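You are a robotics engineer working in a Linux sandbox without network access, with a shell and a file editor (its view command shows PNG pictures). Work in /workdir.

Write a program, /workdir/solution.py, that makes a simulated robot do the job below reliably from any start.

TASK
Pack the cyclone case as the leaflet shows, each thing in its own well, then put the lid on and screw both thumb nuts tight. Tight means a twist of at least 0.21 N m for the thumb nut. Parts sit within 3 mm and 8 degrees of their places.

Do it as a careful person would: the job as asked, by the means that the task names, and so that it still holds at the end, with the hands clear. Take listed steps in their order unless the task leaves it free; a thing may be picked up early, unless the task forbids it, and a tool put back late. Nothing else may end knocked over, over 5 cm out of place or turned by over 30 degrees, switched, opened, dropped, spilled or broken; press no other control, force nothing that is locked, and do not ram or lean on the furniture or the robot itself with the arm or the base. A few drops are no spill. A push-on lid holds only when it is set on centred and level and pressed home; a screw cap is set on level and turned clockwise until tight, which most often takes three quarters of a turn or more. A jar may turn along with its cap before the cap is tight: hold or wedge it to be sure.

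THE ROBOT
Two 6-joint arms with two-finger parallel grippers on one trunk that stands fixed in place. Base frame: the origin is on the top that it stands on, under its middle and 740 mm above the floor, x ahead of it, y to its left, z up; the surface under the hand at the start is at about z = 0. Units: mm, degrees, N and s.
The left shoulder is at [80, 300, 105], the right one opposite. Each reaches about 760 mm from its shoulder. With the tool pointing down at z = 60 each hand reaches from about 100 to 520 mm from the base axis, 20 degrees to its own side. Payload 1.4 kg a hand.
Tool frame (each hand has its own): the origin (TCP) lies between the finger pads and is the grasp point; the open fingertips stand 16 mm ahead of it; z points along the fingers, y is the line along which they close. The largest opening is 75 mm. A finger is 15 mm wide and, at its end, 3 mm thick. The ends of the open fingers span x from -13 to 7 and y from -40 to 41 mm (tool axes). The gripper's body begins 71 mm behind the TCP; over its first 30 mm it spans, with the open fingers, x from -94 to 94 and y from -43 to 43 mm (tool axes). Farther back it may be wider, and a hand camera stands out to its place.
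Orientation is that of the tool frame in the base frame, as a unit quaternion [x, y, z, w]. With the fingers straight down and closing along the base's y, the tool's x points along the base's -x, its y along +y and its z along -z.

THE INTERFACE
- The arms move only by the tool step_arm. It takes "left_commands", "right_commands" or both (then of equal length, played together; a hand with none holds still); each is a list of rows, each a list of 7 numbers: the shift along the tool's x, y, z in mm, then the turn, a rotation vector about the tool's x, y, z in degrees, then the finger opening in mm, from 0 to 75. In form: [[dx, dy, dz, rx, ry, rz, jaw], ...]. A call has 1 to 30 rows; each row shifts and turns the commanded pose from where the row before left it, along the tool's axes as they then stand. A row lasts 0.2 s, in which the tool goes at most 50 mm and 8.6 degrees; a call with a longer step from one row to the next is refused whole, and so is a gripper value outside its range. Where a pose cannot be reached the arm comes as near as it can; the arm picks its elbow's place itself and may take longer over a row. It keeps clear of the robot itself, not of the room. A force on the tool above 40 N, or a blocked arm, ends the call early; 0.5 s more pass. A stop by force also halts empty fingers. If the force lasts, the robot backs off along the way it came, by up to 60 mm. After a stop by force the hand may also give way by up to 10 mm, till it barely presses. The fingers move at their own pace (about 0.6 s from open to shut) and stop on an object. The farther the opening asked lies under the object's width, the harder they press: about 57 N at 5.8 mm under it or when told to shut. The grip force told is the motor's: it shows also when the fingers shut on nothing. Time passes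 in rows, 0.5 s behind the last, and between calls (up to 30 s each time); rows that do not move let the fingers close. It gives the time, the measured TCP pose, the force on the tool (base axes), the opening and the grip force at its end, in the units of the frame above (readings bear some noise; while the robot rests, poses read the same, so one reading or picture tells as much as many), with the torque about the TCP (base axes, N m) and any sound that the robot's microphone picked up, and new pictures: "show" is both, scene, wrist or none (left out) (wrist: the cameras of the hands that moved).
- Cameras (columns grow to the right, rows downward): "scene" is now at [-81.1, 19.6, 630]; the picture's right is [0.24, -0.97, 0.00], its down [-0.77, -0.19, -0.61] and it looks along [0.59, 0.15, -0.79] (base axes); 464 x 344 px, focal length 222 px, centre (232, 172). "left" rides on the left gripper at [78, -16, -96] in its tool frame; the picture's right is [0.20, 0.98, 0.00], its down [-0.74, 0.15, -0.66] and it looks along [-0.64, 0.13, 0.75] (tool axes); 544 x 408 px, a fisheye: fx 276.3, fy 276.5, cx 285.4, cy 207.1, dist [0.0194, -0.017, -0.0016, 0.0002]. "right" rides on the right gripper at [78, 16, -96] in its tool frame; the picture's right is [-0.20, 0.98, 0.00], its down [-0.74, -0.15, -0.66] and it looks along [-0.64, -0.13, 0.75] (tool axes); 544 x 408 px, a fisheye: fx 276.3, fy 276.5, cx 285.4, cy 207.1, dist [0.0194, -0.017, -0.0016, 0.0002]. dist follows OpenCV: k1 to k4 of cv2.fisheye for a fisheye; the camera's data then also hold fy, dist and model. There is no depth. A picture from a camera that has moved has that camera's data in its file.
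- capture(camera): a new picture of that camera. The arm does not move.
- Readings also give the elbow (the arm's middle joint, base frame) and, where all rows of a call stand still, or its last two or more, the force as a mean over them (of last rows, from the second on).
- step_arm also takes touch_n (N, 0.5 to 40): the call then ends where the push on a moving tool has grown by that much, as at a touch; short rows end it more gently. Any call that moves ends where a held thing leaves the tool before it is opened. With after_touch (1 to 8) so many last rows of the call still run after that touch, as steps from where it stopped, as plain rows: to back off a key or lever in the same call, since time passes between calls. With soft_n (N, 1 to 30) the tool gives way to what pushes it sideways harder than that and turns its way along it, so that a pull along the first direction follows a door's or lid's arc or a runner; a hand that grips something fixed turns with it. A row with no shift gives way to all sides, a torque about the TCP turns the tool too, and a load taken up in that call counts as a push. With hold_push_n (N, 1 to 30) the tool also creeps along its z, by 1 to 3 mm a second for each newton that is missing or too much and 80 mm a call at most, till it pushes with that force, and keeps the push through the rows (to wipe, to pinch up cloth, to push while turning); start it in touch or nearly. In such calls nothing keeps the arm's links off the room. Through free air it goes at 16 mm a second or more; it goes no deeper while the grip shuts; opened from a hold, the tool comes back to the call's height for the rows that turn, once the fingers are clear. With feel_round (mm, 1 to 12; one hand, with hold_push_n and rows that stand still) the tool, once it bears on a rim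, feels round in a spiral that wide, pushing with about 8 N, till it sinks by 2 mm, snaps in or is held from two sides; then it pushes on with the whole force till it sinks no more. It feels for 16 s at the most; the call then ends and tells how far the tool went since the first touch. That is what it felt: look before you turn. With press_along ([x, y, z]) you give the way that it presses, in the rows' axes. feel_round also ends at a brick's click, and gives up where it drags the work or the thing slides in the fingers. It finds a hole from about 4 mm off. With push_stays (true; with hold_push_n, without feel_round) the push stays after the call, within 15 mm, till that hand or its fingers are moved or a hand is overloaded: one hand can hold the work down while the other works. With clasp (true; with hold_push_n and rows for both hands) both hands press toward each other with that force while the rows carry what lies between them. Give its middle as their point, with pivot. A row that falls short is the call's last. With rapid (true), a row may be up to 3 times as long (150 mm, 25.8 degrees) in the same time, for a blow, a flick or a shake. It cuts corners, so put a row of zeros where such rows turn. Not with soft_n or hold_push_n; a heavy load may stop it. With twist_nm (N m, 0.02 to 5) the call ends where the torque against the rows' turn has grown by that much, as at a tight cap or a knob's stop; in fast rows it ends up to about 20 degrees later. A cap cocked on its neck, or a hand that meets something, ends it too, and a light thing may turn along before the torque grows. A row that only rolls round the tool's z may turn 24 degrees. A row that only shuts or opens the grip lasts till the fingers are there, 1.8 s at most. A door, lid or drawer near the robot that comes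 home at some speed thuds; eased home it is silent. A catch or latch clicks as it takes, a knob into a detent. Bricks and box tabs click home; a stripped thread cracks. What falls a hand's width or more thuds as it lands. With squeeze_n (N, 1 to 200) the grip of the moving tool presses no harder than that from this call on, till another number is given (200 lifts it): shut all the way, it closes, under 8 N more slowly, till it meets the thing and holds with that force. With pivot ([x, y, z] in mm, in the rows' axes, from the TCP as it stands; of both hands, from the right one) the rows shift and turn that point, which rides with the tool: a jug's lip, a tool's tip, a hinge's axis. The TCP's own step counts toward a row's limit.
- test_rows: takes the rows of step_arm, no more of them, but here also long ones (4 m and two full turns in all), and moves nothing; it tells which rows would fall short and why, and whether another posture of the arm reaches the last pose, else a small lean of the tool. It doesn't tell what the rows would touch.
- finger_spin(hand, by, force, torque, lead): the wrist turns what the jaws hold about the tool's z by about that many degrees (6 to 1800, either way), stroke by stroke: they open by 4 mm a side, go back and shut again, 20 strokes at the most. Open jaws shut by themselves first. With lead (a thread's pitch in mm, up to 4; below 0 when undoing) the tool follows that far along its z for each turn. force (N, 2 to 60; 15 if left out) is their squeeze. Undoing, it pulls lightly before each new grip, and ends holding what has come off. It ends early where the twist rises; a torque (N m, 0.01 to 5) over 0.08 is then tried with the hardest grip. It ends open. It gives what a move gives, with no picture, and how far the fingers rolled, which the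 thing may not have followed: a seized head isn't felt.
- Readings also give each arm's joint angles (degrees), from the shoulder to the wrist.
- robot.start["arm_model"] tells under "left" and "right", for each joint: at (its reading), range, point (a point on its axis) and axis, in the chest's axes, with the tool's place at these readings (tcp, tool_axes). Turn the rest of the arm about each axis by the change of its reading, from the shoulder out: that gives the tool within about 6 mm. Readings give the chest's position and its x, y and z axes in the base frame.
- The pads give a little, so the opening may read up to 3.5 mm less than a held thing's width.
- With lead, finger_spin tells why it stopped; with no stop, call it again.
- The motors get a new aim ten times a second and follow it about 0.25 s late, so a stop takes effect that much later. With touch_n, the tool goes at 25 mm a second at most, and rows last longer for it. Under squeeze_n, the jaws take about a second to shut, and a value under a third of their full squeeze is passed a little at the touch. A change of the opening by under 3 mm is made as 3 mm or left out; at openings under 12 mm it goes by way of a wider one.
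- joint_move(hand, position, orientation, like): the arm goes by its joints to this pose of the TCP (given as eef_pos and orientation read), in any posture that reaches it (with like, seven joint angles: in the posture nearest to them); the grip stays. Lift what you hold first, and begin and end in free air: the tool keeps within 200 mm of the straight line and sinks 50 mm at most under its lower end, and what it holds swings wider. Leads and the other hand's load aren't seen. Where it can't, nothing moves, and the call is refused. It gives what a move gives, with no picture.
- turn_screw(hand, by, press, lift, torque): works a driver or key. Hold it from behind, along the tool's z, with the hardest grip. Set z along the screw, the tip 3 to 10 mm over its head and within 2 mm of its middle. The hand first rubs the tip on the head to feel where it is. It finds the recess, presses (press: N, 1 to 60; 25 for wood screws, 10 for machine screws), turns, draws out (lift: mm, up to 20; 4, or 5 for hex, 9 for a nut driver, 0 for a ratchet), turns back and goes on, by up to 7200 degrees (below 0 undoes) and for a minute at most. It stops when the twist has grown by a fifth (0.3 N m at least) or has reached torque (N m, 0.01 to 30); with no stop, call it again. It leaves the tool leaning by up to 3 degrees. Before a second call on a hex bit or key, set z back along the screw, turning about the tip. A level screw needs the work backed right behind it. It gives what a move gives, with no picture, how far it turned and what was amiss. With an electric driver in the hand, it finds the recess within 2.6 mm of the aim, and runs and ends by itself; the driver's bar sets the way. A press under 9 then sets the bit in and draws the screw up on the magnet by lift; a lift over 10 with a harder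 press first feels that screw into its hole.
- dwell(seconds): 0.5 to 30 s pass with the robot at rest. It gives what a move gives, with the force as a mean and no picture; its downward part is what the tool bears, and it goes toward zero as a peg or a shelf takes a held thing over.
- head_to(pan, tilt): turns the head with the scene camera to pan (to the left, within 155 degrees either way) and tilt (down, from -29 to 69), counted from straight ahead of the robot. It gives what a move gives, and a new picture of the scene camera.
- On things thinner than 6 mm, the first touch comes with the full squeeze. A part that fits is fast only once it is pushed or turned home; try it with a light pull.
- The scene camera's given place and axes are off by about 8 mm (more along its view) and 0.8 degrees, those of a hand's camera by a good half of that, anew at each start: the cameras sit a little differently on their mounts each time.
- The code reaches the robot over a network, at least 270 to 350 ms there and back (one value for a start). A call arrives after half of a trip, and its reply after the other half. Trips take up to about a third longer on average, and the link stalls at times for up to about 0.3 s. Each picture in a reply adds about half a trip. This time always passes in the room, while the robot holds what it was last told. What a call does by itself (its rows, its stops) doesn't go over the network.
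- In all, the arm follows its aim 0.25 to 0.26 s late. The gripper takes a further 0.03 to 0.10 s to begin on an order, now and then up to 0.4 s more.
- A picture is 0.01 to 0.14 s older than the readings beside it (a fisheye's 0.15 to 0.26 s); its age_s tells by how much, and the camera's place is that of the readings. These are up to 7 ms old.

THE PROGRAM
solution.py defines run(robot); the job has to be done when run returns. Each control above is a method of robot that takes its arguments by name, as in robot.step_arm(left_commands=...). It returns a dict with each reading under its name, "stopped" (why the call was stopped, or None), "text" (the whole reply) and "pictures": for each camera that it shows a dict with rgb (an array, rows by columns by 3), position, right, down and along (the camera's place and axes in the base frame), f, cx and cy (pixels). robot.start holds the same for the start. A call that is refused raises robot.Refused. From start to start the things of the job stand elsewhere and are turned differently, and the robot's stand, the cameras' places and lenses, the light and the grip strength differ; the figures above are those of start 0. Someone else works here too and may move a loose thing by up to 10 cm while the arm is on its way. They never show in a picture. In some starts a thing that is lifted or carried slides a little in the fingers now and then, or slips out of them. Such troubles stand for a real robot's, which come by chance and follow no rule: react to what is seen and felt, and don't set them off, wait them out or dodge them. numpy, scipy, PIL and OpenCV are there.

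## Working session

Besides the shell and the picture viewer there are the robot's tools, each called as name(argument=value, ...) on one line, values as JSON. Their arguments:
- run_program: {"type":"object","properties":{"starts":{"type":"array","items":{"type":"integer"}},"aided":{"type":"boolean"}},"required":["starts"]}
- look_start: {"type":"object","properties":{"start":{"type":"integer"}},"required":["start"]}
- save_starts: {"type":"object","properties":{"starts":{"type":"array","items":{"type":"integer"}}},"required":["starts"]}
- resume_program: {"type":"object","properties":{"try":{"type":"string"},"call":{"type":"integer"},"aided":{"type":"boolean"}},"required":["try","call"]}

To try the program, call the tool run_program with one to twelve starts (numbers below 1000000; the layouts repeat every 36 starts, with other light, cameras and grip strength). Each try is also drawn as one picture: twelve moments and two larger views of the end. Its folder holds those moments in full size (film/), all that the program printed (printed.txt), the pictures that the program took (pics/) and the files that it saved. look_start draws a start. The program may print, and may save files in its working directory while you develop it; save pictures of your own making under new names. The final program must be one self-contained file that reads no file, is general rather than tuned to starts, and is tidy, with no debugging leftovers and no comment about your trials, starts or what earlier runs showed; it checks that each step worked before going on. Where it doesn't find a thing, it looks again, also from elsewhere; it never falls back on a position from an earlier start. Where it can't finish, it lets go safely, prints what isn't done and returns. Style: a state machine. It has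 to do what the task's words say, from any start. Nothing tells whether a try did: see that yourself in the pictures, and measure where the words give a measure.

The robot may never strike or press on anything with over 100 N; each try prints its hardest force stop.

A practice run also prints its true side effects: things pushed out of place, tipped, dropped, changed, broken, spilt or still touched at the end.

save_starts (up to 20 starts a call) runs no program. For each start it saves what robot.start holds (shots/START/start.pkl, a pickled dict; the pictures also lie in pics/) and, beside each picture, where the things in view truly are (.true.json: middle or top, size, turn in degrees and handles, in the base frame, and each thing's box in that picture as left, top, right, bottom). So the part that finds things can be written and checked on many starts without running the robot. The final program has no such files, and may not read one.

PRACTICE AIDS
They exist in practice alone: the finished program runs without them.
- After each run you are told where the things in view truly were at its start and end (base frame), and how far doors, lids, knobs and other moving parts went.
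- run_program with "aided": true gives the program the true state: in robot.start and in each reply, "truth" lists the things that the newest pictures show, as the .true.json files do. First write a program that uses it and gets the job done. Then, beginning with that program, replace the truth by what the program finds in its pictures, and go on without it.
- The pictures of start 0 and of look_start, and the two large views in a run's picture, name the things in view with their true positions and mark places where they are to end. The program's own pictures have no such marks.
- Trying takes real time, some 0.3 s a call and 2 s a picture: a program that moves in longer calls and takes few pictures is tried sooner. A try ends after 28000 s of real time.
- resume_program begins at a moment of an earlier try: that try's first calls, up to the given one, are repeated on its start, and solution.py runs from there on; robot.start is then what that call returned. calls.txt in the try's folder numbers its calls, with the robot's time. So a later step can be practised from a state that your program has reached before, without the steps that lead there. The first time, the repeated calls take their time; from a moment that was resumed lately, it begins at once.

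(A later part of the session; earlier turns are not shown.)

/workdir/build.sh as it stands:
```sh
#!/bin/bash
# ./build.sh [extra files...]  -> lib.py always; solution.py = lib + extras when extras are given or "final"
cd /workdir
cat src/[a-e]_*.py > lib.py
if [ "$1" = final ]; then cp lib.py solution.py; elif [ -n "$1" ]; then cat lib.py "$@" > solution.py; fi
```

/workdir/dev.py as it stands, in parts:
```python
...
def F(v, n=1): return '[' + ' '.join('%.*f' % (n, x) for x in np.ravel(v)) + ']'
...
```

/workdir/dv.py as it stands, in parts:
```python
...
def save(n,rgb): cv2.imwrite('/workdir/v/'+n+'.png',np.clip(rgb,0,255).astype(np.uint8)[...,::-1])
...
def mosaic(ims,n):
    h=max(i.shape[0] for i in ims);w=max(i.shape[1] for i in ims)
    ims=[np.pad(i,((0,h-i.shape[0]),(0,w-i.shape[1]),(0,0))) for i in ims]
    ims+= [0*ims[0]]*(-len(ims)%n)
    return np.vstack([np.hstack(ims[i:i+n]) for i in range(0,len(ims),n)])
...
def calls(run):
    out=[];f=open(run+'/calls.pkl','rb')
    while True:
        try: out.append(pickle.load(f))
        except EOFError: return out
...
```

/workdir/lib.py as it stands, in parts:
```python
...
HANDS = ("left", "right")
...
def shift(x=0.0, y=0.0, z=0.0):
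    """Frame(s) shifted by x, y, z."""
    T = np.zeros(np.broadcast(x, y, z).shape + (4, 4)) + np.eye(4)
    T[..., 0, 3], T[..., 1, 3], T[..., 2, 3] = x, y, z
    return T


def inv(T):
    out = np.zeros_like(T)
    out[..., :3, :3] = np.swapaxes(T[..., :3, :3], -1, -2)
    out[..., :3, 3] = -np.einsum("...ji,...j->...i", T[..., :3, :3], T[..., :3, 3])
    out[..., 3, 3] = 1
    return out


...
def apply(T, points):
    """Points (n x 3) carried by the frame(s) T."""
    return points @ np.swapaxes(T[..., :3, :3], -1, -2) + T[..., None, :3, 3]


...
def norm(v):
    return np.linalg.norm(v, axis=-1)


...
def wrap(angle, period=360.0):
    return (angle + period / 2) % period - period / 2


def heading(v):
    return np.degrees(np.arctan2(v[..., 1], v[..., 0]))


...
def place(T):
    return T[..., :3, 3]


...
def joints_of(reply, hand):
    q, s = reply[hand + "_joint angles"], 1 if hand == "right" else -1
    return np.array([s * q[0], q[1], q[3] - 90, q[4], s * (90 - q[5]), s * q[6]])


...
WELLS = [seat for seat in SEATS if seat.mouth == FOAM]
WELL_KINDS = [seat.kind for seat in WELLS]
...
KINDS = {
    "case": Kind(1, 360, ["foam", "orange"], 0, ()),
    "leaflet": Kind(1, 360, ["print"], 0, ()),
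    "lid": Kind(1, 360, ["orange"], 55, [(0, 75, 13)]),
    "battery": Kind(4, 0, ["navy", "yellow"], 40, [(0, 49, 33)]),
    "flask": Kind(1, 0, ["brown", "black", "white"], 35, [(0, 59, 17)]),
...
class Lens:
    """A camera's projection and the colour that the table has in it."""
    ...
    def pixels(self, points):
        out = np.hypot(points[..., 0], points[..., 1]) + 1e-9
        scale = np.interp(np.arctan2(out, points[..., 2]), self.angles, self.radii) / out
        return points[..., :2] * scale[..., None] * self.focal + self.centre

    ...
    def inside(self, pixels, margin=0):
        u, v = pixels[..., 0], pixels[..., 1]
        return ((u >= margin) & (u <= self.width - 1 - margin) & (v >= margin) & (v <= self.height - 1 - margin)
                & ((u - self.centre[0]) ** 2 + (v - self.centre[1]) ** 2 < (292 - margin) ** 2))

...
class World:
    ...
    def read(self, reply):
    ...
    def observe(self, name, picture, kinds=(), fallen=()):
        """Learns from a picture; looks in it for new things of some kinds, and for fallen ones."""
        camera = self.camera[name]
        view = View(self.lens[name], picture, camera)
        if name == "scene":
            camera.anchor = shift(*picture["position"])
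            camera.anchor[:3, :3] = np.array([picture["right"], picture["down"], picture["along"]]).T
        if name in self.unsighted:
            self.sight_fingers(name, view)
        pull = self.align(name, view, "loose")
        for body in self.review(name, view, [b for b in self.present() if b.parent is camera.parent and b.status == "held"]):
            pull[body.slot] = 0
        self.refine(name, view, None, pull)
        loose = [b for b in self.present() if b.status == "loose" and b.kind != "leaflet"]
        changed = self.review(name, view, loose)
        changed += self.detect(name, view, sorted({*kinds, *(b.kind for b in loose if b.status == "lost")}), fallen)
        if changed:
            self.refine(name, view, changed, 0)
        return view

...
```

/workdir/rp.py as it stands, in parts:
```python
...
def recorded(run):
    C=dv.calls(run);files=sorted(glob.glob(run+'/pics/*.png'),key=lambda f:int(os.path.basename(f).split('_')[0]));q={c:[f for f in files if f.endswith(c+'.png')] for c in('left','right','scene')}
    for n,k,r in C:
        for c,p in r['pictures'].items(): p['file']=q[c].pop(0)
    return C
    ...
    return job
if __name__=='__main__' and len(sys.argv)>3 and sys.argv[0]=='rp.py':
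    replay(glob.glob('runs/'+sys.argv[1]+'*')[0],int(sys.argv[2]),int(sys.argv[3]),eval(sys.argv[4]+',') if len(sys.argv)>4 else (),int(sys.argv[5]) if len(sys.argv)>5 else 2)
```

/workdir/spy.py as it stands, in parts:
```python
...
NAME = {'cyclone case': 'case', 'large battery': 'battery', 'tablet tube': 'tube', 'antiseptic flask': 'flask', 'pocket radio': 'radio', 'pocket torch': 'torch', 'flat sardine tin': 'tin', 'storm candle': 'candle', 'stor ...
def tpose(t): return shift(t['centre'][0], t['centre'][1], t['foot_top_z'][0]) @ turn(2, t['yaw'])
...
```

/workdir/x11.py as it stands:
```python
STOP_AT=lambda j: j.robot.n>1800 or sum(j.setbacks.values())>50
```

View /workdir/v/o.png

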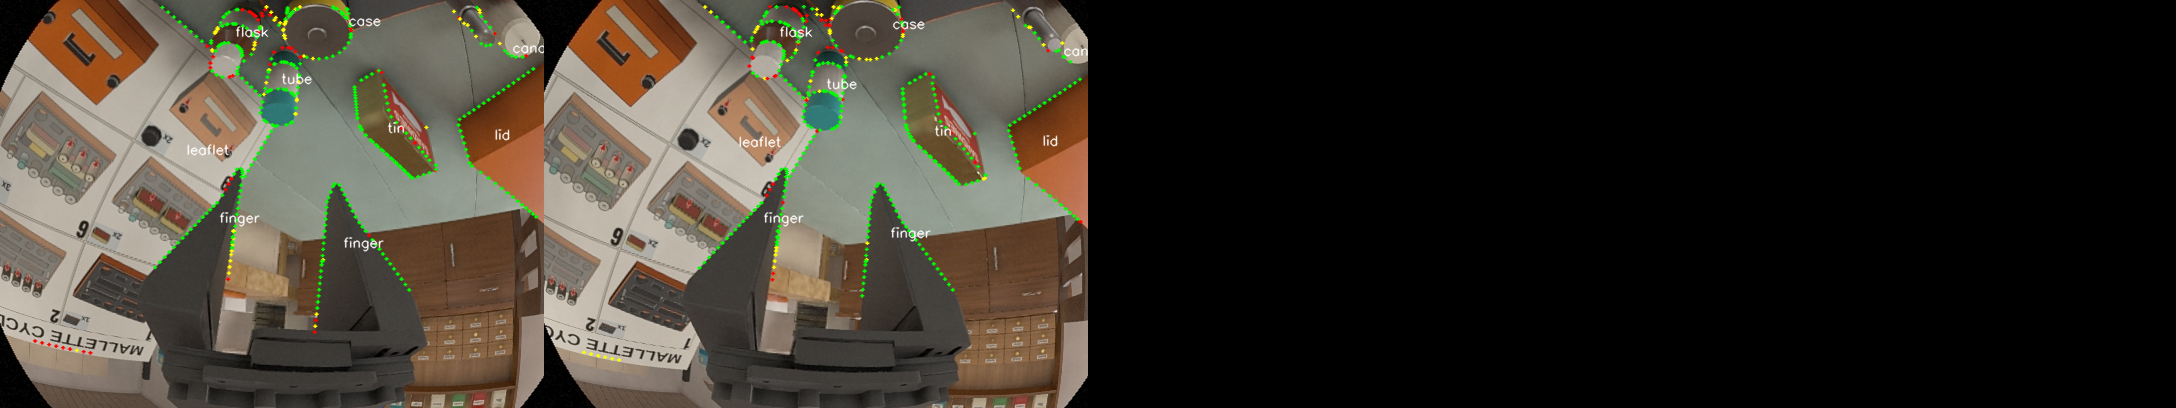

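```bash
cd /workdir; python - <<'E' 2>&1 | cut -c1-220
import sys;sys.argv=['x'];exec(open('rp.py').read())
rows=[]
for run in sorted(glob.glob('runs/03[1256]_start*')):
    C=dv.calls(run)
    for n,(name,k,r) in enumerate(C):
        if n==0 and run.endswith('036_start67'): print([(j['at'],j['range']) for j in r['arm_model']['left']['joints']] if 'joints' in r['arm_model']['left'] else r['arm_model']['left'].keys())
        for h in HANDS:
            if h+'_commands' in k:
                q=joints_of(r,h);q0=joints_of(C[n-1][2],h);still=not np.any(np.array(k[h+'_commands'])[:,:6])
                mf=r.get(h+'_mean force')
                rows.append((min(q[2],q0[2]) if still else q[2],still,norm(np.array(r[h+'_contact_force'])),norm(np.array(mf)) if mf is not None else np.nan,bool(r['stopped'] and 'force' in r['stopped']),norm(q-q0) if still else np.nan,int(run[5:8]),int(run.split('start')[1]),n))
R=np.array(rows,float)
for lo,hi in ((-40,-30),(-45,-40),(-50,-45),(-55,-50),(-58,-55),(-61,-58),(-64,-61),(-67,-64),(-80,-67)):
    m=(R[:,0]>=lo)&(R[:,0]<hi);s=m&(R[:,1]>0)
    if m.any(): print(lo,hi,m.sum(),'F med %.0f max %.0f'%(np.median(R[m,2]),R[m,2].max()),'stops',R[m,4].sum(),'still',s.sum(),'meanF',F(np.nanpercentile(R[s,3],[50,90,100]),0) if s.any() else '','dq',F(np.nanpercentile(R[s,5],[50,90,100])) if s.any() else '')
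print(R[R[:,4]>0][:,[0,1,6,7,8]])
print(R[(R[:,0]<-60)&(R[:,1]>0)][:,[0,3,5,6,7,8]])
E
```

```text
dict_keys(['at', 'range', 'point', 'axis', 'slides', 'tcp', 'tool_axes'])
-40 -30 5499 F med 5 max 15 stops 0.0 still 2059 meanF [4 7 10] dq [0.2 0.8 3.5]
-45 -40 1806 F med 6 max 23 stops 0.0 still 570 meanF [4 8 22] dq [0.1 0.6 3.8]
-50 -45 1180 F med 6 max 19 stops 0.0 still 420 meanF [5 8 16] dq [0.1 0.4 1.6]
-55 -50 851 F med 6 max 18 stops 1.0 still 354 meanF [5 8 16] dq [0.1 0.4 2.7]
-58 -55 278 F med 6 max 15 stops 0.0 still 132 meanF [4 8 14] dq [0.1 0.5 2.7]
-61 -58 185 F med 6 max 32 stops 0.0 still 86 meanF [5 10 32] dq [0.1 0.6 3.2]
-64 -61 138 F med 6 max 21 stops 0.0 still 64 meanF [5 10 21] dq [0.2 0.8 4.2]
-67 -64 78 F med 6 max 14 stops 1.0 still 37 meanF [5 9 31] dq [0.2 0.9 3.8]
-80 -67 47 F med 5 max 13 stops 0.0 still 24 meanF [3 8 9] dq [0.3 1.9 9.2]
[[-50.2   0.   32.   31.   81. ]
 [-64.8   1.   36.   67.  121. ]]
[[-62.6    2.9    0.2   31.    18.    25.  ]
 [-63.7    1.12   0.    31.    18.   189.  ]
 [-65.5    9.15   0.67  31.    18.   198.  ]
 [-62.8    3.63   0.39  31.    21.   334.  ]
 [-65.3    6.08   0.1   31.    24.    16.  ]
 [-68.     5.96   0.33  31.    24.   289.  ]
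 [-64.4    6.77   0.62  31.    24.   297.  ]
 [-65.5    3.35   0.17  31.    24.   332.  ]
 [-60.6    6.78   0.73  31.    24.   340.  ]
 [-60.8    6.83   0.17  31.    26.    29.  ]
 [-68.9    3.27   0.    31.    26.   116.  ]
 [-65.8    5.77   0.17  31.    26.   123.  ]
 [-60.3    2.42   0.24  31.    26.   135.  ]
 [-66.     5.22   0.14  31.    26.   160.  ]
 [-61.2    6.12   0.51  31.    26.   167.  ]
 [-72.2    4.21   1.33  31.    26.   473.  ]
 [-60.6    3.4    0.    31.    26.   507.  ]
 [-66.8    4.57   0.    31.    26.   514.  ]
 [-61.3    6.68   0.    31.    26.   522.  ]
 [-62.1    0.51   0.    31.    26.   663.  ]
 [-60.4    7.19   0.44  31.    27.   525.  ]
 [-62.7    2.31   0.1   31.    28.    84.  ]
 [-66.7    5.09   0.22  31.    28.   476.  ]
 [-61.1    7.96   0.52  31.    28.   484.  ]
 [-62.1    3.91   0.2   31.    29.   239.  ]
 [-65.9    4.88   1.2   31.    29.   272.  ]
 [-61.     4.17   0.14  31.    30.   156.  ]
 [-66.9    1.17   0.41  31.    30.   166.  ]
 [-64.3    9.59   0.39  31.    32.   134.  ]
 [-62.4    6.86   0.26  31.    32.   621.  ]
 [-62.8    2.78   0.41  31.    32.   635.  ]
 [-63.     3.02   0.1   31.    33.   283.  ]
 [-62.     1.29   0.14  31.    33.   313.  ]
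 [-60.3    7.21   0.    31.    33.   315.  ]
 [-67.7    1.71   0.24  31.    33.   341.  ]
 [-62.2    2.39   0.17  32.    36.   441.  ]
 [-69.     3.45   0.1   32.    36.   610.  ]
 [-67.2    1.7    0.24  32.    36.   618.  ]
 [-61.5    7.41   0.32  32.    38.   130.  ]
 [-61.2    3.09   0.    32.    38.   140.  ]
 [-72.5    0.74   0.42  32.    40.   113.  ]
 [-68.     3.12   0.17  32.    40.   120.  ]
 [-63.7   11.19   0.79  32.    41.   191.  ]
 [-60.7    5.12   0.58  32.    41.   215.  ]
 [-63.5    6.07   0.66  32.    42.    33.  ]
 [-61.1    4.18   0.    32.    42.    88.  ]
 [-61.6    1.79   0.86  32.    42.   118.  ]
 [-61.     0.51   0.22  32.    42.   119.  ]
 [-61.     0.72   0.    32.    42.   120.  ]
 [-66.2    5.22   0.32  32.    42.   126.  ]
 [-63.2    0.58   0.    32.    44.    17.  ]
 [-61.7    3.54   1.91  32.    44.   622.  ]
 [-66.1    5.19   0.14  32.    44.   628.  ]
 [-66.     1.96   0.1   32.    44.   634.  ]
 [-71.3    3.36   1.61  32.    44.   648.  ]
 [-61.9    8.72   0.4   32.    45.    65.  ]
 [-60.7    6.33   0.17  32.    45.    86.  ]
 [-62.     6.26   0.    32.    45.   135.  ]
 [-62.5    1.78   0.32  32.    51.    27.  ]
 [-63.7    1.82   0.14  32.    51.   115.  ]
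 [-64.6    0.76   0.22  32.    51.   134.  ]
 [-63.6    0.69   0.14  32.    51.   174.  ]
 [-64.     0.55   0.14  32.    53.   211.  ]
 [-61.9    5.41   0.39  32.    53.   219.  ]
 [-65.     5.1    0.4   32.    53.   330.  ]
 [-62.8    5.01   0.36  32.    53.   339.  ]
 [-66.5    2.04   0.83  32.    53.   434.  ]
 [-66.5    3.24   0.1   32.    53.   435.  ]
 [-66.8    1.25   0.54  32.    53.   436.  ]
 [-66.8    1.93   0.    32.    53.   437.  ]
 [-68.9    2.42   0.1   32.    53.   441.  ]
 [-68.9    3.2    1.9   32.    53.   451.  ]
 [-62.6    3.68   0.81  32.    53.   458.  ]
 [-67.7    1.87   0.    32.    61.    27.  ]
 [-65.3    1.58   0.14  32.    61.   325.  ]
 [-61.6    9.82   0.32  35.    31.   188.  ]
 [-76.1    3.69   6.6   35.    31.   196.  ]
 [-76.     2.89   0.1   35.    31.   198.  ]
 [-72.     8.8    9.18  35.    31.   200.  ]
 [-63.    20.84   4.17  35.    31.   412.  ]
 [-60.9   32.17   1.41  35.    31.   457.  ]
 [-65.5    3.11   0.17  35.    46.   152.  ]
 [-63.6    0.89   0.    35.    47.   128.  ]
 [-60.4    2.88   0.1   35.    48.   109.  ]
 [-64.9    6.05   0.17  35.    48.   385.  ]
 [-74.3    1.13   0.33  35.    48.   613.  ]
 [-61.2    7.13   0.1   35.    48.   623.  ]
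 [-67.4    9.16   0.47  35.    49.    41.  ]
 [-63.9    5.4    0.22  35.    49.   504.  ]
 [-60.2    9.46   0.1   35.    49.   512.  ]
 [-60.2    7.62   0.14  35.    50.   129.  ]
 [-60.9    1.84   1.54  35.    50.   472.  ]
 [-62.1    3.41   0.    35.    54.    86.  ]
 [-64.3    0.61   0.66  35.    54.   120.  ]
 [-62.7    5.49   0.1   35.    54.   129.  ]
 [-62.2    3.93   0.2   35.    54.   268.  ]
 [-64.7    5.89   0.2   35.    55.    71.  ]
 [-61.9    4.8    0.52  35.    55.    78.  ]
 [-60.1    4.78   0.49  35.    55.   145.  ]
 [-68.     5.02   0.14  35.    55.   490.  ]
 [-63.6    5.5    0.2   35.    55.   498.  ]
 [-70.     3.79   0.14  35.    55.   647.  ]
 [-60.9    6.95   0.14  35.    55.   654.  ]
 [-61.5    3.72   0.14  35.    56.   167.  ]
 [-63.5    6.53   0.14  35.    56.   176.  ]
 [-65.6    5.57   0.26  35.    56.   186.  ]
 [-64.     4.93   0.53  35.    56.   328.  ]
 [-60.3    2.59   0.14  35.    56.   330.  ]
 [-74.3    3.46   0.87  35.    56.   337.  ]
 [-64.7    0.8    0.    35.    57.   377.  ]
 [-61.5   10.23   0.3   36.    31.    83.  ]
 [-64.1   12.02   1.88  36.    31.   113.  ]
 [-63.3    9.42   0.17  36.    58.   100.  ]
 [-62.5   13.38   0.63  36.    58.   423.  ]
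 [-61.5    5.7    0.71  36.    58.   425.  ]
 [-66.1    6.4    0.44  36.    58.   436.  ]
 [-63.5    6.52   0.3   36.    58.   530.  ]
 [-69.5    7.83   0.22  36.    58.   538.  ]
 [-63.6   10.53   0.58  36.    60.    21.  ]
 [-63.     2.03   0.2   36.    60.   140.  ]
 [-66.9    9.19   0.59  36.    60.   313.  ]
 [-60.6    5.     0.    36.    60.   321.  ]
 [-60.1    6.92   0.14  36.    60.   355.  ]
 [-69.8    2.93   0.45  36.    60.   613.  ]
 [-69.4    2.37   0.    36.    60.   614.  ]
 [-66.5    0.52   0.14  36.    62.   397.  ]
 [-66.2    2.62   0.93  36.    62.   451.  ]
 [-64.4    4.87   0.33  36.    62.   483.  ]
 [-65.3    0.73   0.14  36.    62.   628.  ]
 [-62.6    0.82   0.14  36.    63.    52.  ]
 [-63.5    3.08   0.    36.    63.   141.  ]
 [-63.8    4.72   0.14  36.    64.    84.  ]
 [-63.9    3.54   0.49  36.    64.   477.  ]
 [-60.4    3.54   0.    36.    65.   244.  ]
 [-64.     6.03   0.26  36.    65.   278.  ]
 [-63.9    1.64   0.89  36.    66.    79.  ]
 [-62.4    5.25   0.1   36.    66.   141.  ]
 [-60.9    4.68   0.1   36.    66.   152.  ]
 [-63.1    2.59   0.81  36.    67.    92.  ]
 [-63.1   10.5    0.22  36.    67.   115.  ]
 [-64.8   30.9    3.79  36.    67.   121.  ]
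 [-62.8    7.95   2.33  36.    67.   132.  ]
 [-61.2    7.93   0.5   36.    67.   133.  ]
 [-69.7    8.13   1.83  36.    68.   165.  ]
 [-64.6    5.7    0.42  36.    69.    20.  ]
 [-64.3    3.61   0.    36.    69.   115.  ]
 [-62.7   10.4    1.05  36.    72.    17.  ]
 [-61.9    6.95   0.33  36.    72.   411.  ]
 [-60.1    9.86   0.7   36.    72.   419.  ]]
```

```bash
cd /workdir; ./build.sh spy.py dev.py x11.py; python -c "import solution"
```

```text
(no output)
```

run_program(starts=[70,71,74,76,77,78,79,80,81,87,89,147], aided=true)

```text
start 70: the simulator could not run this start; take another

start 71: the simulator could not run this start; take another

start 74: the program ran to its end; ended at 1746 s after 727 calls; force stops 0; side effects: none; picture: runs/037_start74/film.png
truly, at the start (base frame, mm): cyclone case middle [368.0, 85.0, 51.0], turned -135.0 degrees; large battery middle [230.0, -293.0, 31.0], turned 99.0 degrees; large battery middle [457.0, -19.0, 31.0], turned -28.0 degrees; large battery middle [186.0, 119.0, 31.0], turned 160.0 degrees; large battery middle [144.0, -164.0, 31.0], turned -14.0 degrees; tablet tube middle [339.0, 264.0, 33.0], turned -139.0 degrees; antiseptic flask middle [688.0, 221.0, 33.0], turned -5.0 degrees; pocket radio middle [114.0, 14.0, 31.0], turned -50.0 degrees; pocket torch middle [155.0, 50.0, 15.0], turned -45.0 degrees; flat sardine tin middle [583.0, 183.0, 30.0], turned -136.0 degrees; flat sardine tin middle [230.0, -74.0, 30.0], turned -135.0 degrees; storm candle middle [528.0, 215.0, 29.0], turned -93.0 degrees; storm candle middle [465.0, 282.0, 29.0], turned -24.0 degrees; storm candle middle [403.0, 336.0, 29.0], turned 147.0 degrees; storm matchbox middle [171.0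, -45.0, 27.0], turned -127.0 degrees; bandage roll middle [287.0, -89.0, 27.0], turned 44.0 degrees
truly, at the end (base frame, mm): cyclone case middle [368.0, 85.0, 51.0], turned -135.0 degrees; orange lid middle [366.0, 85.0, 77.0], turned -135.0 degrees; thumb nut middle [281.0, -1.0, 99.0], turned -146.0 degrees; thumb nut middle [454.0, 171.0, 99.0], turned 94.0 degrees
The case is packed and closed.
packed 18 tight dict_values([np.int64(2280), np.int64(2400)]) setbacks 2 calls 727

start 76: the program ran to its end; ended at 1791 s after 775 calls; force stops 0; side effects: none; picture: runs/037_start76/film.png
truly, at the start (base frame, mm): cyclone case middle [350.0, 220.0, 51.0], turned -90.0 degrees; large battery middle [405.0, -10.0, 31.0], turned -180.0 degrees; large battery middle [372.0, -199.0, 31.0], turned 11.0 degrees; large battery middle [316.0, 46.0, 31.0], turned -87.0 degrees; large battery middle [290.0, -70.0, 31.0], turned 35.0 degrees; tablet tube middle [480.0, 456.0, 33.0], turned -16.0 degrees; antiseptic flask middle [415.0, 425.0, 33.0], turned 158.0 degrees; pocket radio middle [204.0, 10.0, 31.0], turned 13.0 degrees; pocket torch middle [197.0, 133.0, 15.0], turned 94.0 degrees; flat sardine tin middle [539.0, 528.0, 30.0], turned 74.0 degrees; flat sardine tin middle [365.0, 10.0, 30.0], turned -90.0 degrees; storm candle middle [201.0, 292.0, 29.0], turned -119.0 degrees; storm candle middle [286.0, 407.0, 29.0], turned -93.0 degrees; storm candle middle [197.0, 347.0, 29.0], turned -4.0 degrees; storm matchbox middle [314.0, -6.0, 27.0], turned 163.0 degrees; bandage roll middle [425.0, 50.0, 27.0], turned 90.0 degrees
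truly, at the end (base frame, mm): cyclone case middle [350.0, 220.0, 51.0], turned -90.0 degrees; orange lid middle [349.0, 221.0, 76.0], turned -90.0 degrees; thumb nut middle [349.0, 98.0, 99.0], turned -67.0 degrees; thumb nut middle [350.0, 342.0, 99.0], turned 12.0 degrees
The case is packed and closed.
packed 18 tight dict_values([np.int64(2280), np.int64(2470)]) setbacks 3 calls 775

start 77: the program ran to its end; ended at 1739 s after 738 calls; force stops 0; side effects: none; picture: runs/037_start77/film.png
truly, at the start (base frame, mm): cyclone case middle [332.0, 49.0, 51.0], turned -135.0 degrees; large battery middle [179.0, -324.0, 31.0], turned 123.0 degrees; large battery middle [98.0, -55.0, 31.0], turned -129.0 degrees; large battery middle [56.0, -118.0, 31.0], turned -128.0 degrees; large battery middle [109.0, -175.0, 31.0], turned -71.0 degrees; tablet tube middle [450.0, 180.0, 33.0], turned -75.0 degrees; antiseptic flask middle [555.0, 90.0, 33.0], turned 105.0 degrees; pocket radio middle [187.0, 106.0, 31.0], turned 43.0 degrees; pocket torch middle [111.0, 12.0, 15.0], turned -49.0 degrees; flat sardine tin middle [534.0, 145.0, 30.0], turned -135.0 degrees; flat sardine tin middle [188.0, -124.0, 30.0], turned -136.0 degrees; storm candle middle [287.0, 229.0, 29.0], turned 1.0 degrees; storm candle middle [371.0, 259.0, 29.0], turned 16.0 degrees; storm candle middle [627.0, 165.0, 29.0], turned -33.0 degrees; storm matchbox middle [144.0, -104.0, 27.0], turned -119.0 degrees; bandage roll middle [153.0, -222.0, 27.0], turned -101.0 degrees
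truly, at the end (base frame, mm): cyclone case middle [332.0, 49.0, 51.0], turned -135.0 degrees; orange lid middle [332.0, 50.0, 77.0], turned -135.0 degrees; thumb nut middle [246.0, -37.0, 99.0], turned 104.0 degrees; thumb nut middle [419.0, 136.0, 99.0], turned -106.0 degrees
The case is packed and closed.
packed 18 tight dict_values([np.int64(2280), np.int64(2280)]) setbacks 1 calls 738

start 78: the program ran to its end; ended at 1788 s after 726 calls; force stops 0; side effects: none; picture: runs/037_start78/film.png
truly, at the start (base frame, mm): cyclone case middle [403.0, 120.0, 51.0], turned -135.0 degrees; large battery middle [145.0, -11.0, 31.0], turned 167.0 degrees; large battery middle [223.0, 153.0, 31.0], turned -103.0 degrees; large battery middle [443.0, -40.0, 31.0], turned -141.0 degrees; large battery middle [160.0, -143.0, 31.0], turned -135.0 degrees; tablet tube middle [735.0, 188.0, 33.0], turned 124.0 degrees; antiseptic flask middle [753.0, 248.0, 33.0], turned -52.0 degrees; pocket radio middle [143.0, 74.0, 31.0], turned -40.0 degrees; pocket torch middle [202.0, 81.0, 15.0], turned -45.0 degrees; flat sardine tin middle [604.0, 236.0, 30.0], turned -130.0 degrees; flat sardine tin middle [229.0, -64.0, 30.0], turned -116.0 degrees; storm candle middle [591.0, 112.0, 29.0], turned 35.0 degrees; storm candle middle [351.0, 284.0, 29.0], turned -66.0 degrees; storm candle middle [425.0, 342.0, 29.0], turned -128.0 degrees; storm matchbox middle [518.0, 35.0, 27.0], turned 16.0 degrees; bandage roll middle [336.0, -62.0, 27.0], turned 44.0 degrees
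truly, at the end (base frame, mm): cyclone case middle [403.0, 120.0, 51.0], turned -135.0 degrees; orange lid middle [403.0, 119.0, 77.0], turned -135.0 degrees; thumb nut middle [317.0, 33.0, 99.0], turned -20.0 degrees; thumb nut middle [490.0, 206.0, 99.0], turned 153.0 degrees
The case is packed and closed.
packed 18 tight dict_values([np.int64(2280), np.int64(2240)]) setbacks 2 calls 726

start 79: the program ran to its end; ended at 1873 s after 806 calls; force stops 0; side effects: none; picture: runs/037_start79/film.png
truly, at the start (base frame, mm): cyclone case middle [403.0, 120.0, 51.0], turned -135.0 degrees; large battery middle [221.0, 142.0, 31.0], turned 93.0 degrees; large battery middle [223.0, 4.0, 31.0], turned -135.0 degrees; large battery middle [265.0, 18.0, 31.0], turned -135.0 degrees; large battery middle [225.0, -210.0, 31.0], turned 166.0 degrees; tablet tube middle [648.0, 222.0, 33.0], turned -165.0 degrees; antiseptic flask middle [506.0, 244.0, 33.0], turned -45.0 degrees; pocket radio middle [126.0, 60.0, 31.0], turned -42.0 degrees; pocket torch middle [202.0, 81.0, 15.0], turned -45.0 degrees; flat sardine tin middle [728.0, 259.0, 30.0], turned 79.0 degrees; flat sardine tin middle [251.0, -91.0, 30.0], turned -148.0 degrees; storm candle middle [477.0, 272.0, 29.0], turned -135.0 degrees; storm candle middle [614.0, 159.0, 29.0], turned 115.0 degrees; storm candle middle [356.0, 295.0, 29.0], turned 18.0 degrees; storm matchbox middle [210.0, -48.0, 27.0], turned -147.0 degrees; bandage roll middle [336.0, -53.0, 27.0], turned 45.0 degrees
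truly, at the end (base frame, mm): cyclone case middle [403.0, 120.0, 51.0], turned -135.0 degrees; orange lid middle [403.0, 120.0, 77.0], turned -135.0 degrees; thumb nut middle [317.0, 34.0, 99.0], turned -31.0 degrees; thumb nut middle [489.0, 207.0, 99.0], turned 51.0 degrees
The case is packed and closed.
packed 18 tight dict_values([np.int64(2280), np.int64(2240)]) setbacks 2 calls 806

start 80: the program ran to its end; ended at 1786 s after 776 calls; force stops 0; side effects: none; picture: runs/037_start80/film.png
truly, at the start (base frame, mm): cyclone case middle [403.0, 120.0, 51.0], turned -135.0 degrees; large battery middle [363.0, -86.0, 31.0], turned -47.0 degrees; large battery middle [203.0, -23.0, 31.0], turned -143.0 degrees; large battery middle [265.0, 18.0, 31.0], turned -135.0 degrees; large battery middle [181.0, -158.0, 31.0], turned -152.0 degrees; tablet tube middle [616.0, 154.0, 33.0], turned 3.0 degrees; antiseptic flask middle [579.0, 267.0, 33.0], turned -97.0 degrees; pocket radio middle [128.0, 57.0, 31.0], turned -72.0 degrees; pocket torch middle [231.0, 169.0, 15.0], turned 19.0 degrees; flat sardine tin middle [605.0, 216.0, 30.0], turned -135.0 degrees; flat sardine tin middle [265.0, -39.0, 30.0], turned -135.0 degrees; storm candle middle [726.0, 276.0, 29.0], turned 157.0 degrees; storm candle middle [353.0, 295.0, 29.0], turned 88.0 degrees; storm candle middle [516.0, 295.0, 29.0], turned 71.0 degrees; storm matchbox middle [233.0, -251.0, 27.0], turned -72.0 degrees; bandage roll middle [415.0, -60.0, 27.0], turned 27.0 degrees
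truly, at the end (base frame, mm): cyclone case middle [403.0, 120.0, 51.0], turned -135.0 degrees; orange lid middle [403.0, 120.0, 77.0], turned -135.0 degrees; thumb nut middle [489.0, 206.0, 99.0], turned 61.0 degrees; thumb nut middle [317.0, 34.0, 99.0], turned -96.0 degrees
The case is packed and closed.
packed 18 tight dict_values([np.int64(2280), np.int64(2250)]) setbacks 2 calls 776

start 81: the program ran to its end; ended at 1784 s after 722 calls; force stops 0; side effects: none; picture: runs/037_start81/film.png
truly, at the start (base frame, mm): cyclone case middle [350.0, 20.0, 51.0], turned -90.0 degrees; large battery middle [465.0, -191.0, 31.0], turned 4.0 degrees; large battery middle [316.0, -216.0, 31.0], turned -88.0 degrees; large battery middle [325.0, -150.0, 31.0], turned -90.0 degrees; large battery middle [446.0, -272.0, 31.0], turned -37.0 degrees; tablet tube middle [467.0, 335.0, 33.0], turned -105.0 degrees; antiseptic flask middle [411.0, 230.0, 33.0], turned -162.0 degrees; pocket radio middle [214.0, -198.0, 31.0], turned 15.0 degrees; pocket torch middle [201.0, -69.0, 15.0], turned -75.0 degrees; flat sardine tin middle [190.0, 142.0, 30.0], turned -84.0 degrees; flat sardine tin middle [378.0, -192.0, 30.0], turned -75.0 degrees; storm candle middle [321.0, 187.0, 29.0], turned -81.0 degrees; storm candle middle [255.0, 205.0, 29.0], turned -81.0 degrees; storm candle middle [472.0, 237.0, 29.0], turned 116.0 degrees; storm matchbox middle [493.0, -20.0, 27.0], turned -141.0 degrees; bandage roll middle [485.0, -137.0, 27.0], turned 3.0 degrees
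truly, at the end (base frame, mm): cyclone case middle [350.0, 20.0, 51.0], turned -90.0 degrees; orange lid middle [351.0, 20.0, 76.0], turned -90.0 degrees; thumb nut middle [350.0, -102.0, 99.0], turned 3.0 degrees; thumb nut middle [350.0, 142.0, 99.0], turned 47.0 degrees
The case is packed and closed.
packed 18 tight dict_values([np.int64(2280), np.int64(2280)]) setbacks 0 calls 722

start 87: the program ran to its end; ended at 1795 s after 778 calls; force stops 0; side effects: none; picture: runs/037_start87/film.png
truly, at the start (base frame, mm): cyclone case middle [403.0, 120.0, 51.0], turned -135.0 degrees; large battery middle [241.0, -131.0, 31.0], turned -58.0 degrees; large battery middle [223.0, 4.0, 31.0], turned -135.0 degrees; large battery middle [222.0, 155.0, 31.0], turned -62.0 degrees; large battery middle [233.0, -229.0, 31.0], turned -20.0 degrees; tablet tube middle [699.0, 215.0, 33.0], turned 11.0 degrees; antiseptic flask middle [533.0, 58.0, 33.0], turned 26.0 degrees; pocket radio middle [148.0, 9.0, 31.0], turned -57.0 degrees; pocket torch middle [191.0, 80.0, 15.0], turned -42.0 degrees; flat sardine tin middle [661.0, 276.0, 30.0], turned 31.0 degrees; flat sardine tin middle [265.0, -39.0, 30.0], turned -135.0 degrees; storm candle middle [439.0, 360.0, 29.0], turned -150.0 degrees; storm candle middle [507.0, 284.0, 29.0], turned 89.0 degrees; storm candle middle [588.0, 183.0, 29.0], turned -63.0 degrees; storm matchbox middle [244.0, -18.0, 27.0], turned -135.0 degrees; bandage roll middle [336.0, -53.0, 27.0], turned 45.0 degrees
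truly, at the end (base frame, mm): cyclone case middle [403.0, 120.0, 51.0], turned -135.0 degrees; orange lid middle [403.0, 121.0, 77.0], turned -135.0 degrees; thumb nut middle [317.0, 34.0, 99.0], turned 34.0 degrees; thumb nut middle [489.0, 207.0, 99.0], turned 105.0 degrees
The case is packed and closed.
packed 18 tight dict_values([np.int64(2280), np.int64(2250)]) setbacks 0 calls 778

start 89: the program ran to its end; ended at 1614 s after 726 calls; force stops 0; side effects: none; picture: runs/037_start89/film.png
truly, at the start (base frame, mm): cyclone case middle [403.0, 120.0, 51.0], turned -135.0 degrees; large battery middle [390.0, -83.0, 31.0], turned -11.0 degrees; large battery middle [223.0, 4.0, 31.0], turned -135.0 degrees; large battery middle [265.0, 18.0, 31.0], turned -135.0 degrees; large battery middle [194.0, -210.0, 31.0], turned 170.0 degrees; tablet tube middle [616.0, 200.0, 33.0], turned -54.0 degrees; antiseptic flask middle [531.0, 259.0, 33.0], turned -22.0 degrees; pocket radio middle [157.0, 59.0, 31.0], turned -57.0 degrees; pocket torch middle [205.0, 141.0, 15.0], turned 62.0 degrees; flat sardine tin middle [718.0, 232.0, 30.0], turned 33.0 degrees; flat sardine tin middle [261.0, -58.0, 30.0], turned -136.0 degrees; storm candle middle [477.0, 272.0, 29.0], turned -135.0 degrees; storm candle middle [391.0, 324.0, 29.0], turned -108.0 degrees; storm candle middle [352.0, 278.0, 29.0], turned -51.0 degrees; storm matchbox middle [434.0, -44.0, 27.0], turned -56.0 degrees; bandage roll middle [336.0, -53.0, 27.0], turned 45.0 degrees
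truly, at the end (base frame, mm): cyclone case middle [403.0, 120.0, 51.0], turned -135.0 degrees; orange lid middle [403.0, 120.0, 77.0], turned -135.0 degrees; thumb nut middle [316.0, 34.0, 99.0], turned 83.0 degrees; thumb nut middle [489.0, 207.0, 99.0], turned -29.0 degrees
The case is packed and closed.
packed 18 tight dict_values([np.int64(2280), np.int64(2250)]) setbacks 2 calls 726

start 147: the program ran to its end; ended at 1830 s after 741 calls; force stops 0; side effects: none; picture: runs/037_start147/film.png
truly, at the start (base frame, mm): cyclone case middle [350.0, -80.0, 51.0], turned -90.0 degrees; large battery middle [399.0, -269.0, 31.0], turned 40.0 degrees; large battery middle [454.0, -367.0, 31.0], turned -36.0 degrees; large battery middle [325.0, -250.0, 31.0], turned -90.0 degrees; large battery middle [197.0, -161.0, 31.0], turned -100.0 degrees; tablet tube middle [410.0, 241.0, 33.0], turned 175.0 degrees; antiseptic flask middle [355.0, 93.0, 33.0], turned 6.0 degrees; pocket radio middle [232.0, -305.0, 31.0], turned 2.0 degrees; pocket torch middle [235.0, -259.0, 15.0], turned 0.0 degrees; flat sardine tin middle [443.0, 139.0, 30.0], turned -52.0 degrees; flat sardine tin middle [501.0, -455.0, 30.0], turned -169.0 degrees; storm candle middle [210.0, -3.0, 29.0], turned -111.0 degrees; storm candle middle [284.0, 94.0, 29.0], turned -86.0 degrees; storm candle middle [217.0, 58.0, 29.0], turned -99.0 degrees; storm matchbox middle [325.0, -330.0, 27.0], turned -105.0 degrees; bandage roll middle [485.0, -250.0, 27.0], turned -178.0 degrees
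truly, at the end (base frame, mm): cyclone case middle [350.0, -80.0, 51.0], turned -90.0 degrees; orange lid middle [349.0, -81.0, 77.0], turned -90.0 degrees; thumb nut middle [350.0, 42.0, 99.0], turned -152.0 degrees; thumb nut middle [349.0, -202.0, 99.0], turned 107.0 degrees
The case is packed and closed.
packed 18 tight dict_values([np.int64(2280), np.int64(2280)]) setbacks 1 calls 741
```

```bash
cd /workdir; grep SETBACK runs/037_start*/log.txt | cut -c1-150; grep -h torques runs/037_start*/log.txt | cut -c1-170; python - <<'E' 2>&1 | cut -c1-220
import sys;sys.argv=['x'];exec(open('rp.py').read())
for run in sorted(glob.glob('runs/03[67]_start*')):
    if not os.path.exists(run+'/calls.pkl'): continue
    C=dv.calls(run);best={};Cs=None
    for n,(name,k,r) in enumerate(C):
        T=r.get('truth') or []
        c=[t for t in T if NAME.get(t['name'])=='case']
        if c: Cs=tpose(c[0])
        for t in T:
            kind=NAME.get(t['name'])
            if Cs is None or kind not in WELL_KINDS: continue
            P=inv(Cs)@tpose(t)
            for seat in WELLS:
                if seat.kind==kind and norm(place(P)[:2]-(seat.x,seat.y))<12 and P[2,3]<45:
                    best[seat]=(norm(place(P)[:2]-(seat.x,seat.y)),P[2,3]-seat.z,abs(wrap(heading(P[:3,0]),KINDS[kind].period)) if KINDS[kind].period else 0,t['tilt'])
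    if best: B=np.array(list(best.values()),float);print(run[5:],len(best),'xy %.1f z %.1f..%.1f yaw %.1f tilt %.1f'%(B[:,0].max(),B[:,1].min(),B[:,1].max(),B[:,2].max(),B[:,3].max()))
E
```

```text
runs/037_start147/log.txt:[219 476] SETBACK lift Setback('stopped in row 4 (left hand): the held thing left the tool; the commanded pose is now the me
runs/037_start74/log.txt:[214 492] SETBACK lift Setback('stopped in row 4 (left hand): the held thing left the tool; the commanded pose is now the mea
runs/037_start74/log.txt:[230 534] SETBACK lift Setback('stopped in row 4 (right hand): the held thing left the tool; the commanded pose is now the me
runs/037_start76/log.txt:[224 493] SETBACK fit Setback("the radio doesn't go into its seat")
runs/037_start76/log.txt:[275 586] SETBACK fit Setback("the radio doesn't go into its seat")
runs/037_start76/log.txt:[655 1460] SETBACK approach Setback("the nut doesn't show clearly")
runs/037_start77/log.txt:[73 194] SETBACK carry Setback('stopped in row 5 (right hand): the held thing left the tool; the commanded pose is now the me
runs/037_start78/log.txt:[224 511] SETBACK lift Setback('stopped in row 4 (left hand): the held thing left the tool; the commanded pose is now the mea
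runs/037_start78/log.txt:[235 542] SETBACK approach Setback("the radio doesn't show clearly")
runs/037_start79/log.txt:[329 688] SETBACK fit Setback("the tin doesn't go into its seat")
runs/037_start79/log.txt:[383 786] SETBACK fit Setback("the tin doesn't go into its seat")
runs/037_start80/log.txt:[43 125] SETBACK lift Setback('stopped in row 4 (left hand): the held thing left the tool; the commanded pose is now the meas
runs/037_start80/log.txt:[512 1051] SETBACK fit Setback("the matchbox doesn't go into its seat")
runs/037_start89/log.txt:[164 360] SETBACK fit Setback("the battery doesn't go into its seat")
runs/037_start89/log.txt:[458 918] SETBACK lift Setback('stopped in row 5 (left hand): the held thing left the tool; the commanded pose is now the mea
[639 1522]    torques [0.16, 0.32, 0.32, 0.32, 0.43, 0.35, 0.43, 0.48, 0.42, 0.48, 0.49] None
[739 1823]    torques [0.11, 0.28, 0.39, 0.38, 0.36, 0.45, 0.47, 0.54, 0.5] None
[599 1396]    torques [0.11, 0.3, 0.35, 0.43, 0.35, 0.37, 0.39, 0.48, 0.46, 0.54, 0.5, -0.05] None
[710 1719]    torques [0.16, 0.36, 0.35, 0.38, 0.4, 0.45, 0.42, 0.46, 0.45, 0.46, 0.46, 0.43, 0.38, 0.21, 0.24] None
[725 1741]    torques [0.18, 0.38, 0.44, 0.48, 0.52, 0.06] None
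[651 1450]    torques [0.14, 0.3, 0.36, 0.43, 0.4, 0.51, 0.39, 0.57, 0.58] None
[758 1756]    torques [0.08, 0.25, 0.25, 0.22, 0.33, 0.29, 0.35, 0.42, 0.45, 0.39, 0.29, 0.32, 0.31, 0.3, 0.45] None
[773 1783]    torques [0.17, 0.31, 0.45, 0.5, 0.58] None
[634 1438]    torques [0.11, 0.25, 0.34, 0.49, 0.4, 0.43, 0.41, 0.4, 0.51, 0.62] None
[736 1734]    torques [0.27, 0.13, 0.4, 0.4, 0.44, 0.43, 0.48, 0.41, 0.43, 0.5, 0.57, 0.03] None
[624 1466]    torques [0.1, 0.28, 0.4, 0.39, 0.45, 0.55, 0.39, 0.52, 0.54] None
[724 1782]    torques [0.04, 0.2, 0.35, 0.31, 0.34, 0.37, 0.47, 0.4, 0.43, 0.49, 0.47, 0.52, 0.48] None
[694 1544]    torques [0.13, 0.32, 0.32, 0.44, 0.43, 0.3, 0.27, 0.38, 0.35, 0.36, 0.42, 0.5, 0.38, 0.5, 0.55] None
[804 1868]    torques [0.17, 0.33, 0.38, 0.38, 0.45, 0.55, 0.46, 0.51, 0.52] None
[671 1467]    torques [0.13, 0.24, 0.39, 0.37, 0.37, 0.42, 0.41, 0.41, 0.41, 0.42, 0.39, 0.57, 0.48] None
[774 1781]    torques [0.18, 0.32, 0.37, 0.42, 0.4, 0.44, 0.53, 0.41, 0.52, 0.49] None
[620 1467]    torques [0.04, 0.2, 0.31, 0.3, 0.38, 0.34, 0.41, 0.4, 0.35, 0.45, 0.45, 0.52, 0.44, 0.53, 0.74] None
[720 1776]    torques [0.17, 0.32, 0.36, 0.37, 0.36, 0.32, 0.43, 0.47, 0.54, 0.44, 0.47, 0.55, 0.47, 0.51, 0.69] None
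[643 1422]    torques [0.09, 0.24, 0.42, 0.39, 0.35, 0.41, 0.38, 0.48, 0.5] None
[776 1790]    torques [0.11, 0.27, 0.35, 0.36, 0.4, 0.39, 0.31, 0.29, 0.27, 0.22, 0.27, 0.35, 0.41, 0.4, 0.46] None
[612 1312]    torques [0.12, 0.2, 0.2, 0.32, 0.4, 0.4, 0.47, 0.43, 0.48, 0.48] None
[724 1609]    torques [0.3, 0.28, 0.22, 0.2, 0.28, 0.32, 0.25, 0.24, 0.3, 0.34, 0.38, 0.33, 0.42, 0.61, 0.5] None
036_start31 15 xy 1.8 z -1.0..0.0 yaw 0.0 tilt 0.0
036_start58 15 xy 1.3 z -1.0..0.0 yaw 0.0 tilt 0.0
036_start60 15 xy 1.5 z -1.0..0.0 yaw 0.0 tilt 0.0
036_start62 15 xy 1.4 z -1.0..0.0 yaw 0.0 tilt 0.0
036_start64 15 xy 1.3 z -1.0..0.0 yaw 1.0 tilt 1.0
036_start65 15 xy 1.6 z -1.0..0.0 yaw 0.0 tilt 0.0
036_start66 15 xy 1.4 z -1.0..0.0 yaw 0.0 tilt 0.0
036_start67 15 xy 2.0 z -1.0..0.0 yaw 0.0 tilt 3.0
036_start68 15 xy 1.4 z -1.0..0.0 yaw 0.0 tilt 0.0
036_start69 15 xy 1.7 z -1.0..0.0 yaw 1.0 tilt 1.0
036_start72 15 xy 1.5 z -3.0..0.0 yaw 0.0 tilt 12.0
037_start147 15 xy 1.4 z -1.0..0.0 yaw 0.0 tilt 180.0
037_start74 15 xy 1.6 z -5.0..0.0 yaw 1.0 tilt 22.0
037_start76 15 xy 1.4 z -1.0..0.0 yaw 1.0 tilt 0.0
037_start77 15 xy 1.9 z -1.0..0.0 yaw 1.0 tilt 0.0
037_start78 15 xy 1.8 z -1.0..0.0 yaw 180.0 tilt 180.0
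037_start79 15 xy 1.3 z -1.0..0.0 yaw 1.0 tilt 0.0
037_start80 15 xy 1.1 z -1.0..0.0 yaw 0.0 tilt 0.0
037_start81 15 xy 1.4 z -1.0..0.0 yaw 0.0 tilt 0.0
037_start87 15 xy 1.0 z -1.0..0.0 yaw 0.0 tilt 0.0
037_start89 15 xy 1.3 z -1.0..0.0 yaw 0.0 tilt 0.0
```

```bash
cd /workdir; cat > fin.py <<'E'
import sys;a=sys.argv[1:];sys.argv=['x'];exec(open('rp.py').read())
for run in sorted(glob.glob('runs/%s_start*'%a[0])):
    if not os.path.exists(run+'/calls.pkl'): continue
    C=dv.calls(run);best={};Cs=None
    for n,(name,k,r) in enumerate(C):
        T=r.get('truth') or []
        c=[t for t in T if NAME.get(t['name'])=='case']
        if c: Cs=tpose(c[0])
        for t in T:
            kind=NAME.get(t['name'])
            if Cs is None or kind not in WELL_KINDS: continue
            P=inv(Cs)@tpose(t)
            for seat in WELLS:
                if seat.kind==kind and norm(place(P)[:2]-(seat.x,seat.y))<12 and P[2,3]<45:
                    best[seat]=(norm(place(P)[:2]-(seat.x,seat.y)),P[2,3]-seat.z,abs(wrap(heading(P[:3,0]),KINDS[kind].period)) if KINDS[kind].period else 0,t['tilt'],n,t['centre'][2])
    for s,b in best.items():
        if b[0]>2.5 or b[2]>4 or b[3]>4: print(run[5:],s.kind,F(b))
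E
python fin.py '03[0-9]'; grep -n "SETBACK" -A6 runs/037_start78/log.txt | cut -c1-170 | head -40
```

```text
030_start15 tin [0.7 0.0 0.0 180.0 142.0 42.0]
031_start24 torch [0.9 -2.0 0.0 5.0 679.0 41.0]
035_start47 torch [1.0 -3.0 0.0 8.0 911.0 41.0]
035_start48 torch [1.5 -2.0 0.0 6.0 714.0 41.0]
035_start52 torch [1.5 -7.0 0.0 44.0 744.0 41.0]
035_start56 torch [0.9 -3.0 0.0 8.0 754.0 41.0]
035_start57 torch [1.0 -5.0 0.0 158.0 660.0 41.0]
036_start72 torch [1.5 -3.0 0.0 12.0 721.0 41.0]
037_start147 tin [1.0 0.0 0.0 180.0 741.0 42.0]
037_start74 torch [0.9 -5.0 0.0 22.0 727.0 41.0]
037_start78 radio [1.2 0.0 180.0 180.0 726.0 43.0]
185:[224 511] SETBACK lift Setback('stopped in row 4 (left hand): the held thing left the tool; the commanded pose is now the measured one')
186-[224 511] lift > recover  cpu 0
187-[227 515]    look radio loose fit 2.0 27/57 err [-0.0 3.3 -12.3] tilt 90/64 +radio[143 78 14]
188-[227 515] recover > choose  cpu 1
189-[227 515] choose > survey  cpu 0
190-[229 520]    look 
191-[229 520] survey > survey  cpu 1
--
199:[235 542] SETBACK approach Setback("the radio doesn't show clearly")
200-[235 542] approach > recover  cpu 2
201-[239 548]    look radio loose fit 2.9 27/77 err [0.4 9.6 -12.3] tilt 90/64
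202-[241 554]    look radio loose fit 1.6 44/84 err [0.6 1.6 -12.2] tilt 90/64
203-[241 554] recover > choose  cpu 3
204-[241 554] choose > approach radio left cost 111 lean 15 open 75 at [142 78 14] -> table[112 16 14] cpu 4
205-[243 564]    look radio loose fit 2.3 24/77 err [0.5 1.8 -12.2] tilt 90/64
```

```bash
cd /workdir; cat > /tmp/c.py <<'E'
import sys;sys.argv=['x'];exec(open('rp.py').read())
def crops(run,kind,cond,count,size=110):
    C=recorded(run);out=[]
    for n,(name,k,r) in enumerate(C):
        for c,p in r['pictures'].items():
            if c=='scene': continue
            for t in r.get('truth') or []:
                if NAME.get(t['name'])==kind and cond(t,n):
                    T=shift(*p['position']);T[:3,:3]=np.array([p['right'],p['down'],p['along']]).T
                    l=apply(inv(T),np.array([t['centre']],float));L=Lens({**p,'rgb':np.zeros((408,544,3))});u=L.pixels(l)
                    if L.inside(u,40)[0]: out.append((norm(l)[0],n,u[0],p['file'],t['tilt']))
    out.sort(key=lambda o:o[0]);ims=[]
    for d,n,u,f,tilt in out[:count*2:2]:
        im=np.pad(cv2.imread(f)[...,::-1],((200,200),(200,200),(0,0)));x,y=np.int32(u)+200
        im=cv2.resize(dv.gam(im[y-size:y+size,x-size:x+size]),(320,320),interpolation=cv2.INTER_CUBIC);cv2.putText(im,'%s %d t%s'%(run[-3:],n,tilt),(4,16),0,.55,(255,255,0),1);ims.append(im)
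    return ims
if __name__=='__main__':
  ims=crops('runs/035_start57','torch',lambda t,n:t['tilt']<5,4)+crops('runs/035_start57','torch',lambda t,n:t['tilt']>100,4)+crops('runs/037_start147','tin',lambda t,n:t['tilt']>170,4)+crops('runs/037_start147','tin',lambda t,n:t['tilt']<5,4)
  dv.save('o',dv.mosaic(ims,4))
E
python /tmp/c.py
```

```text
(no output)
```

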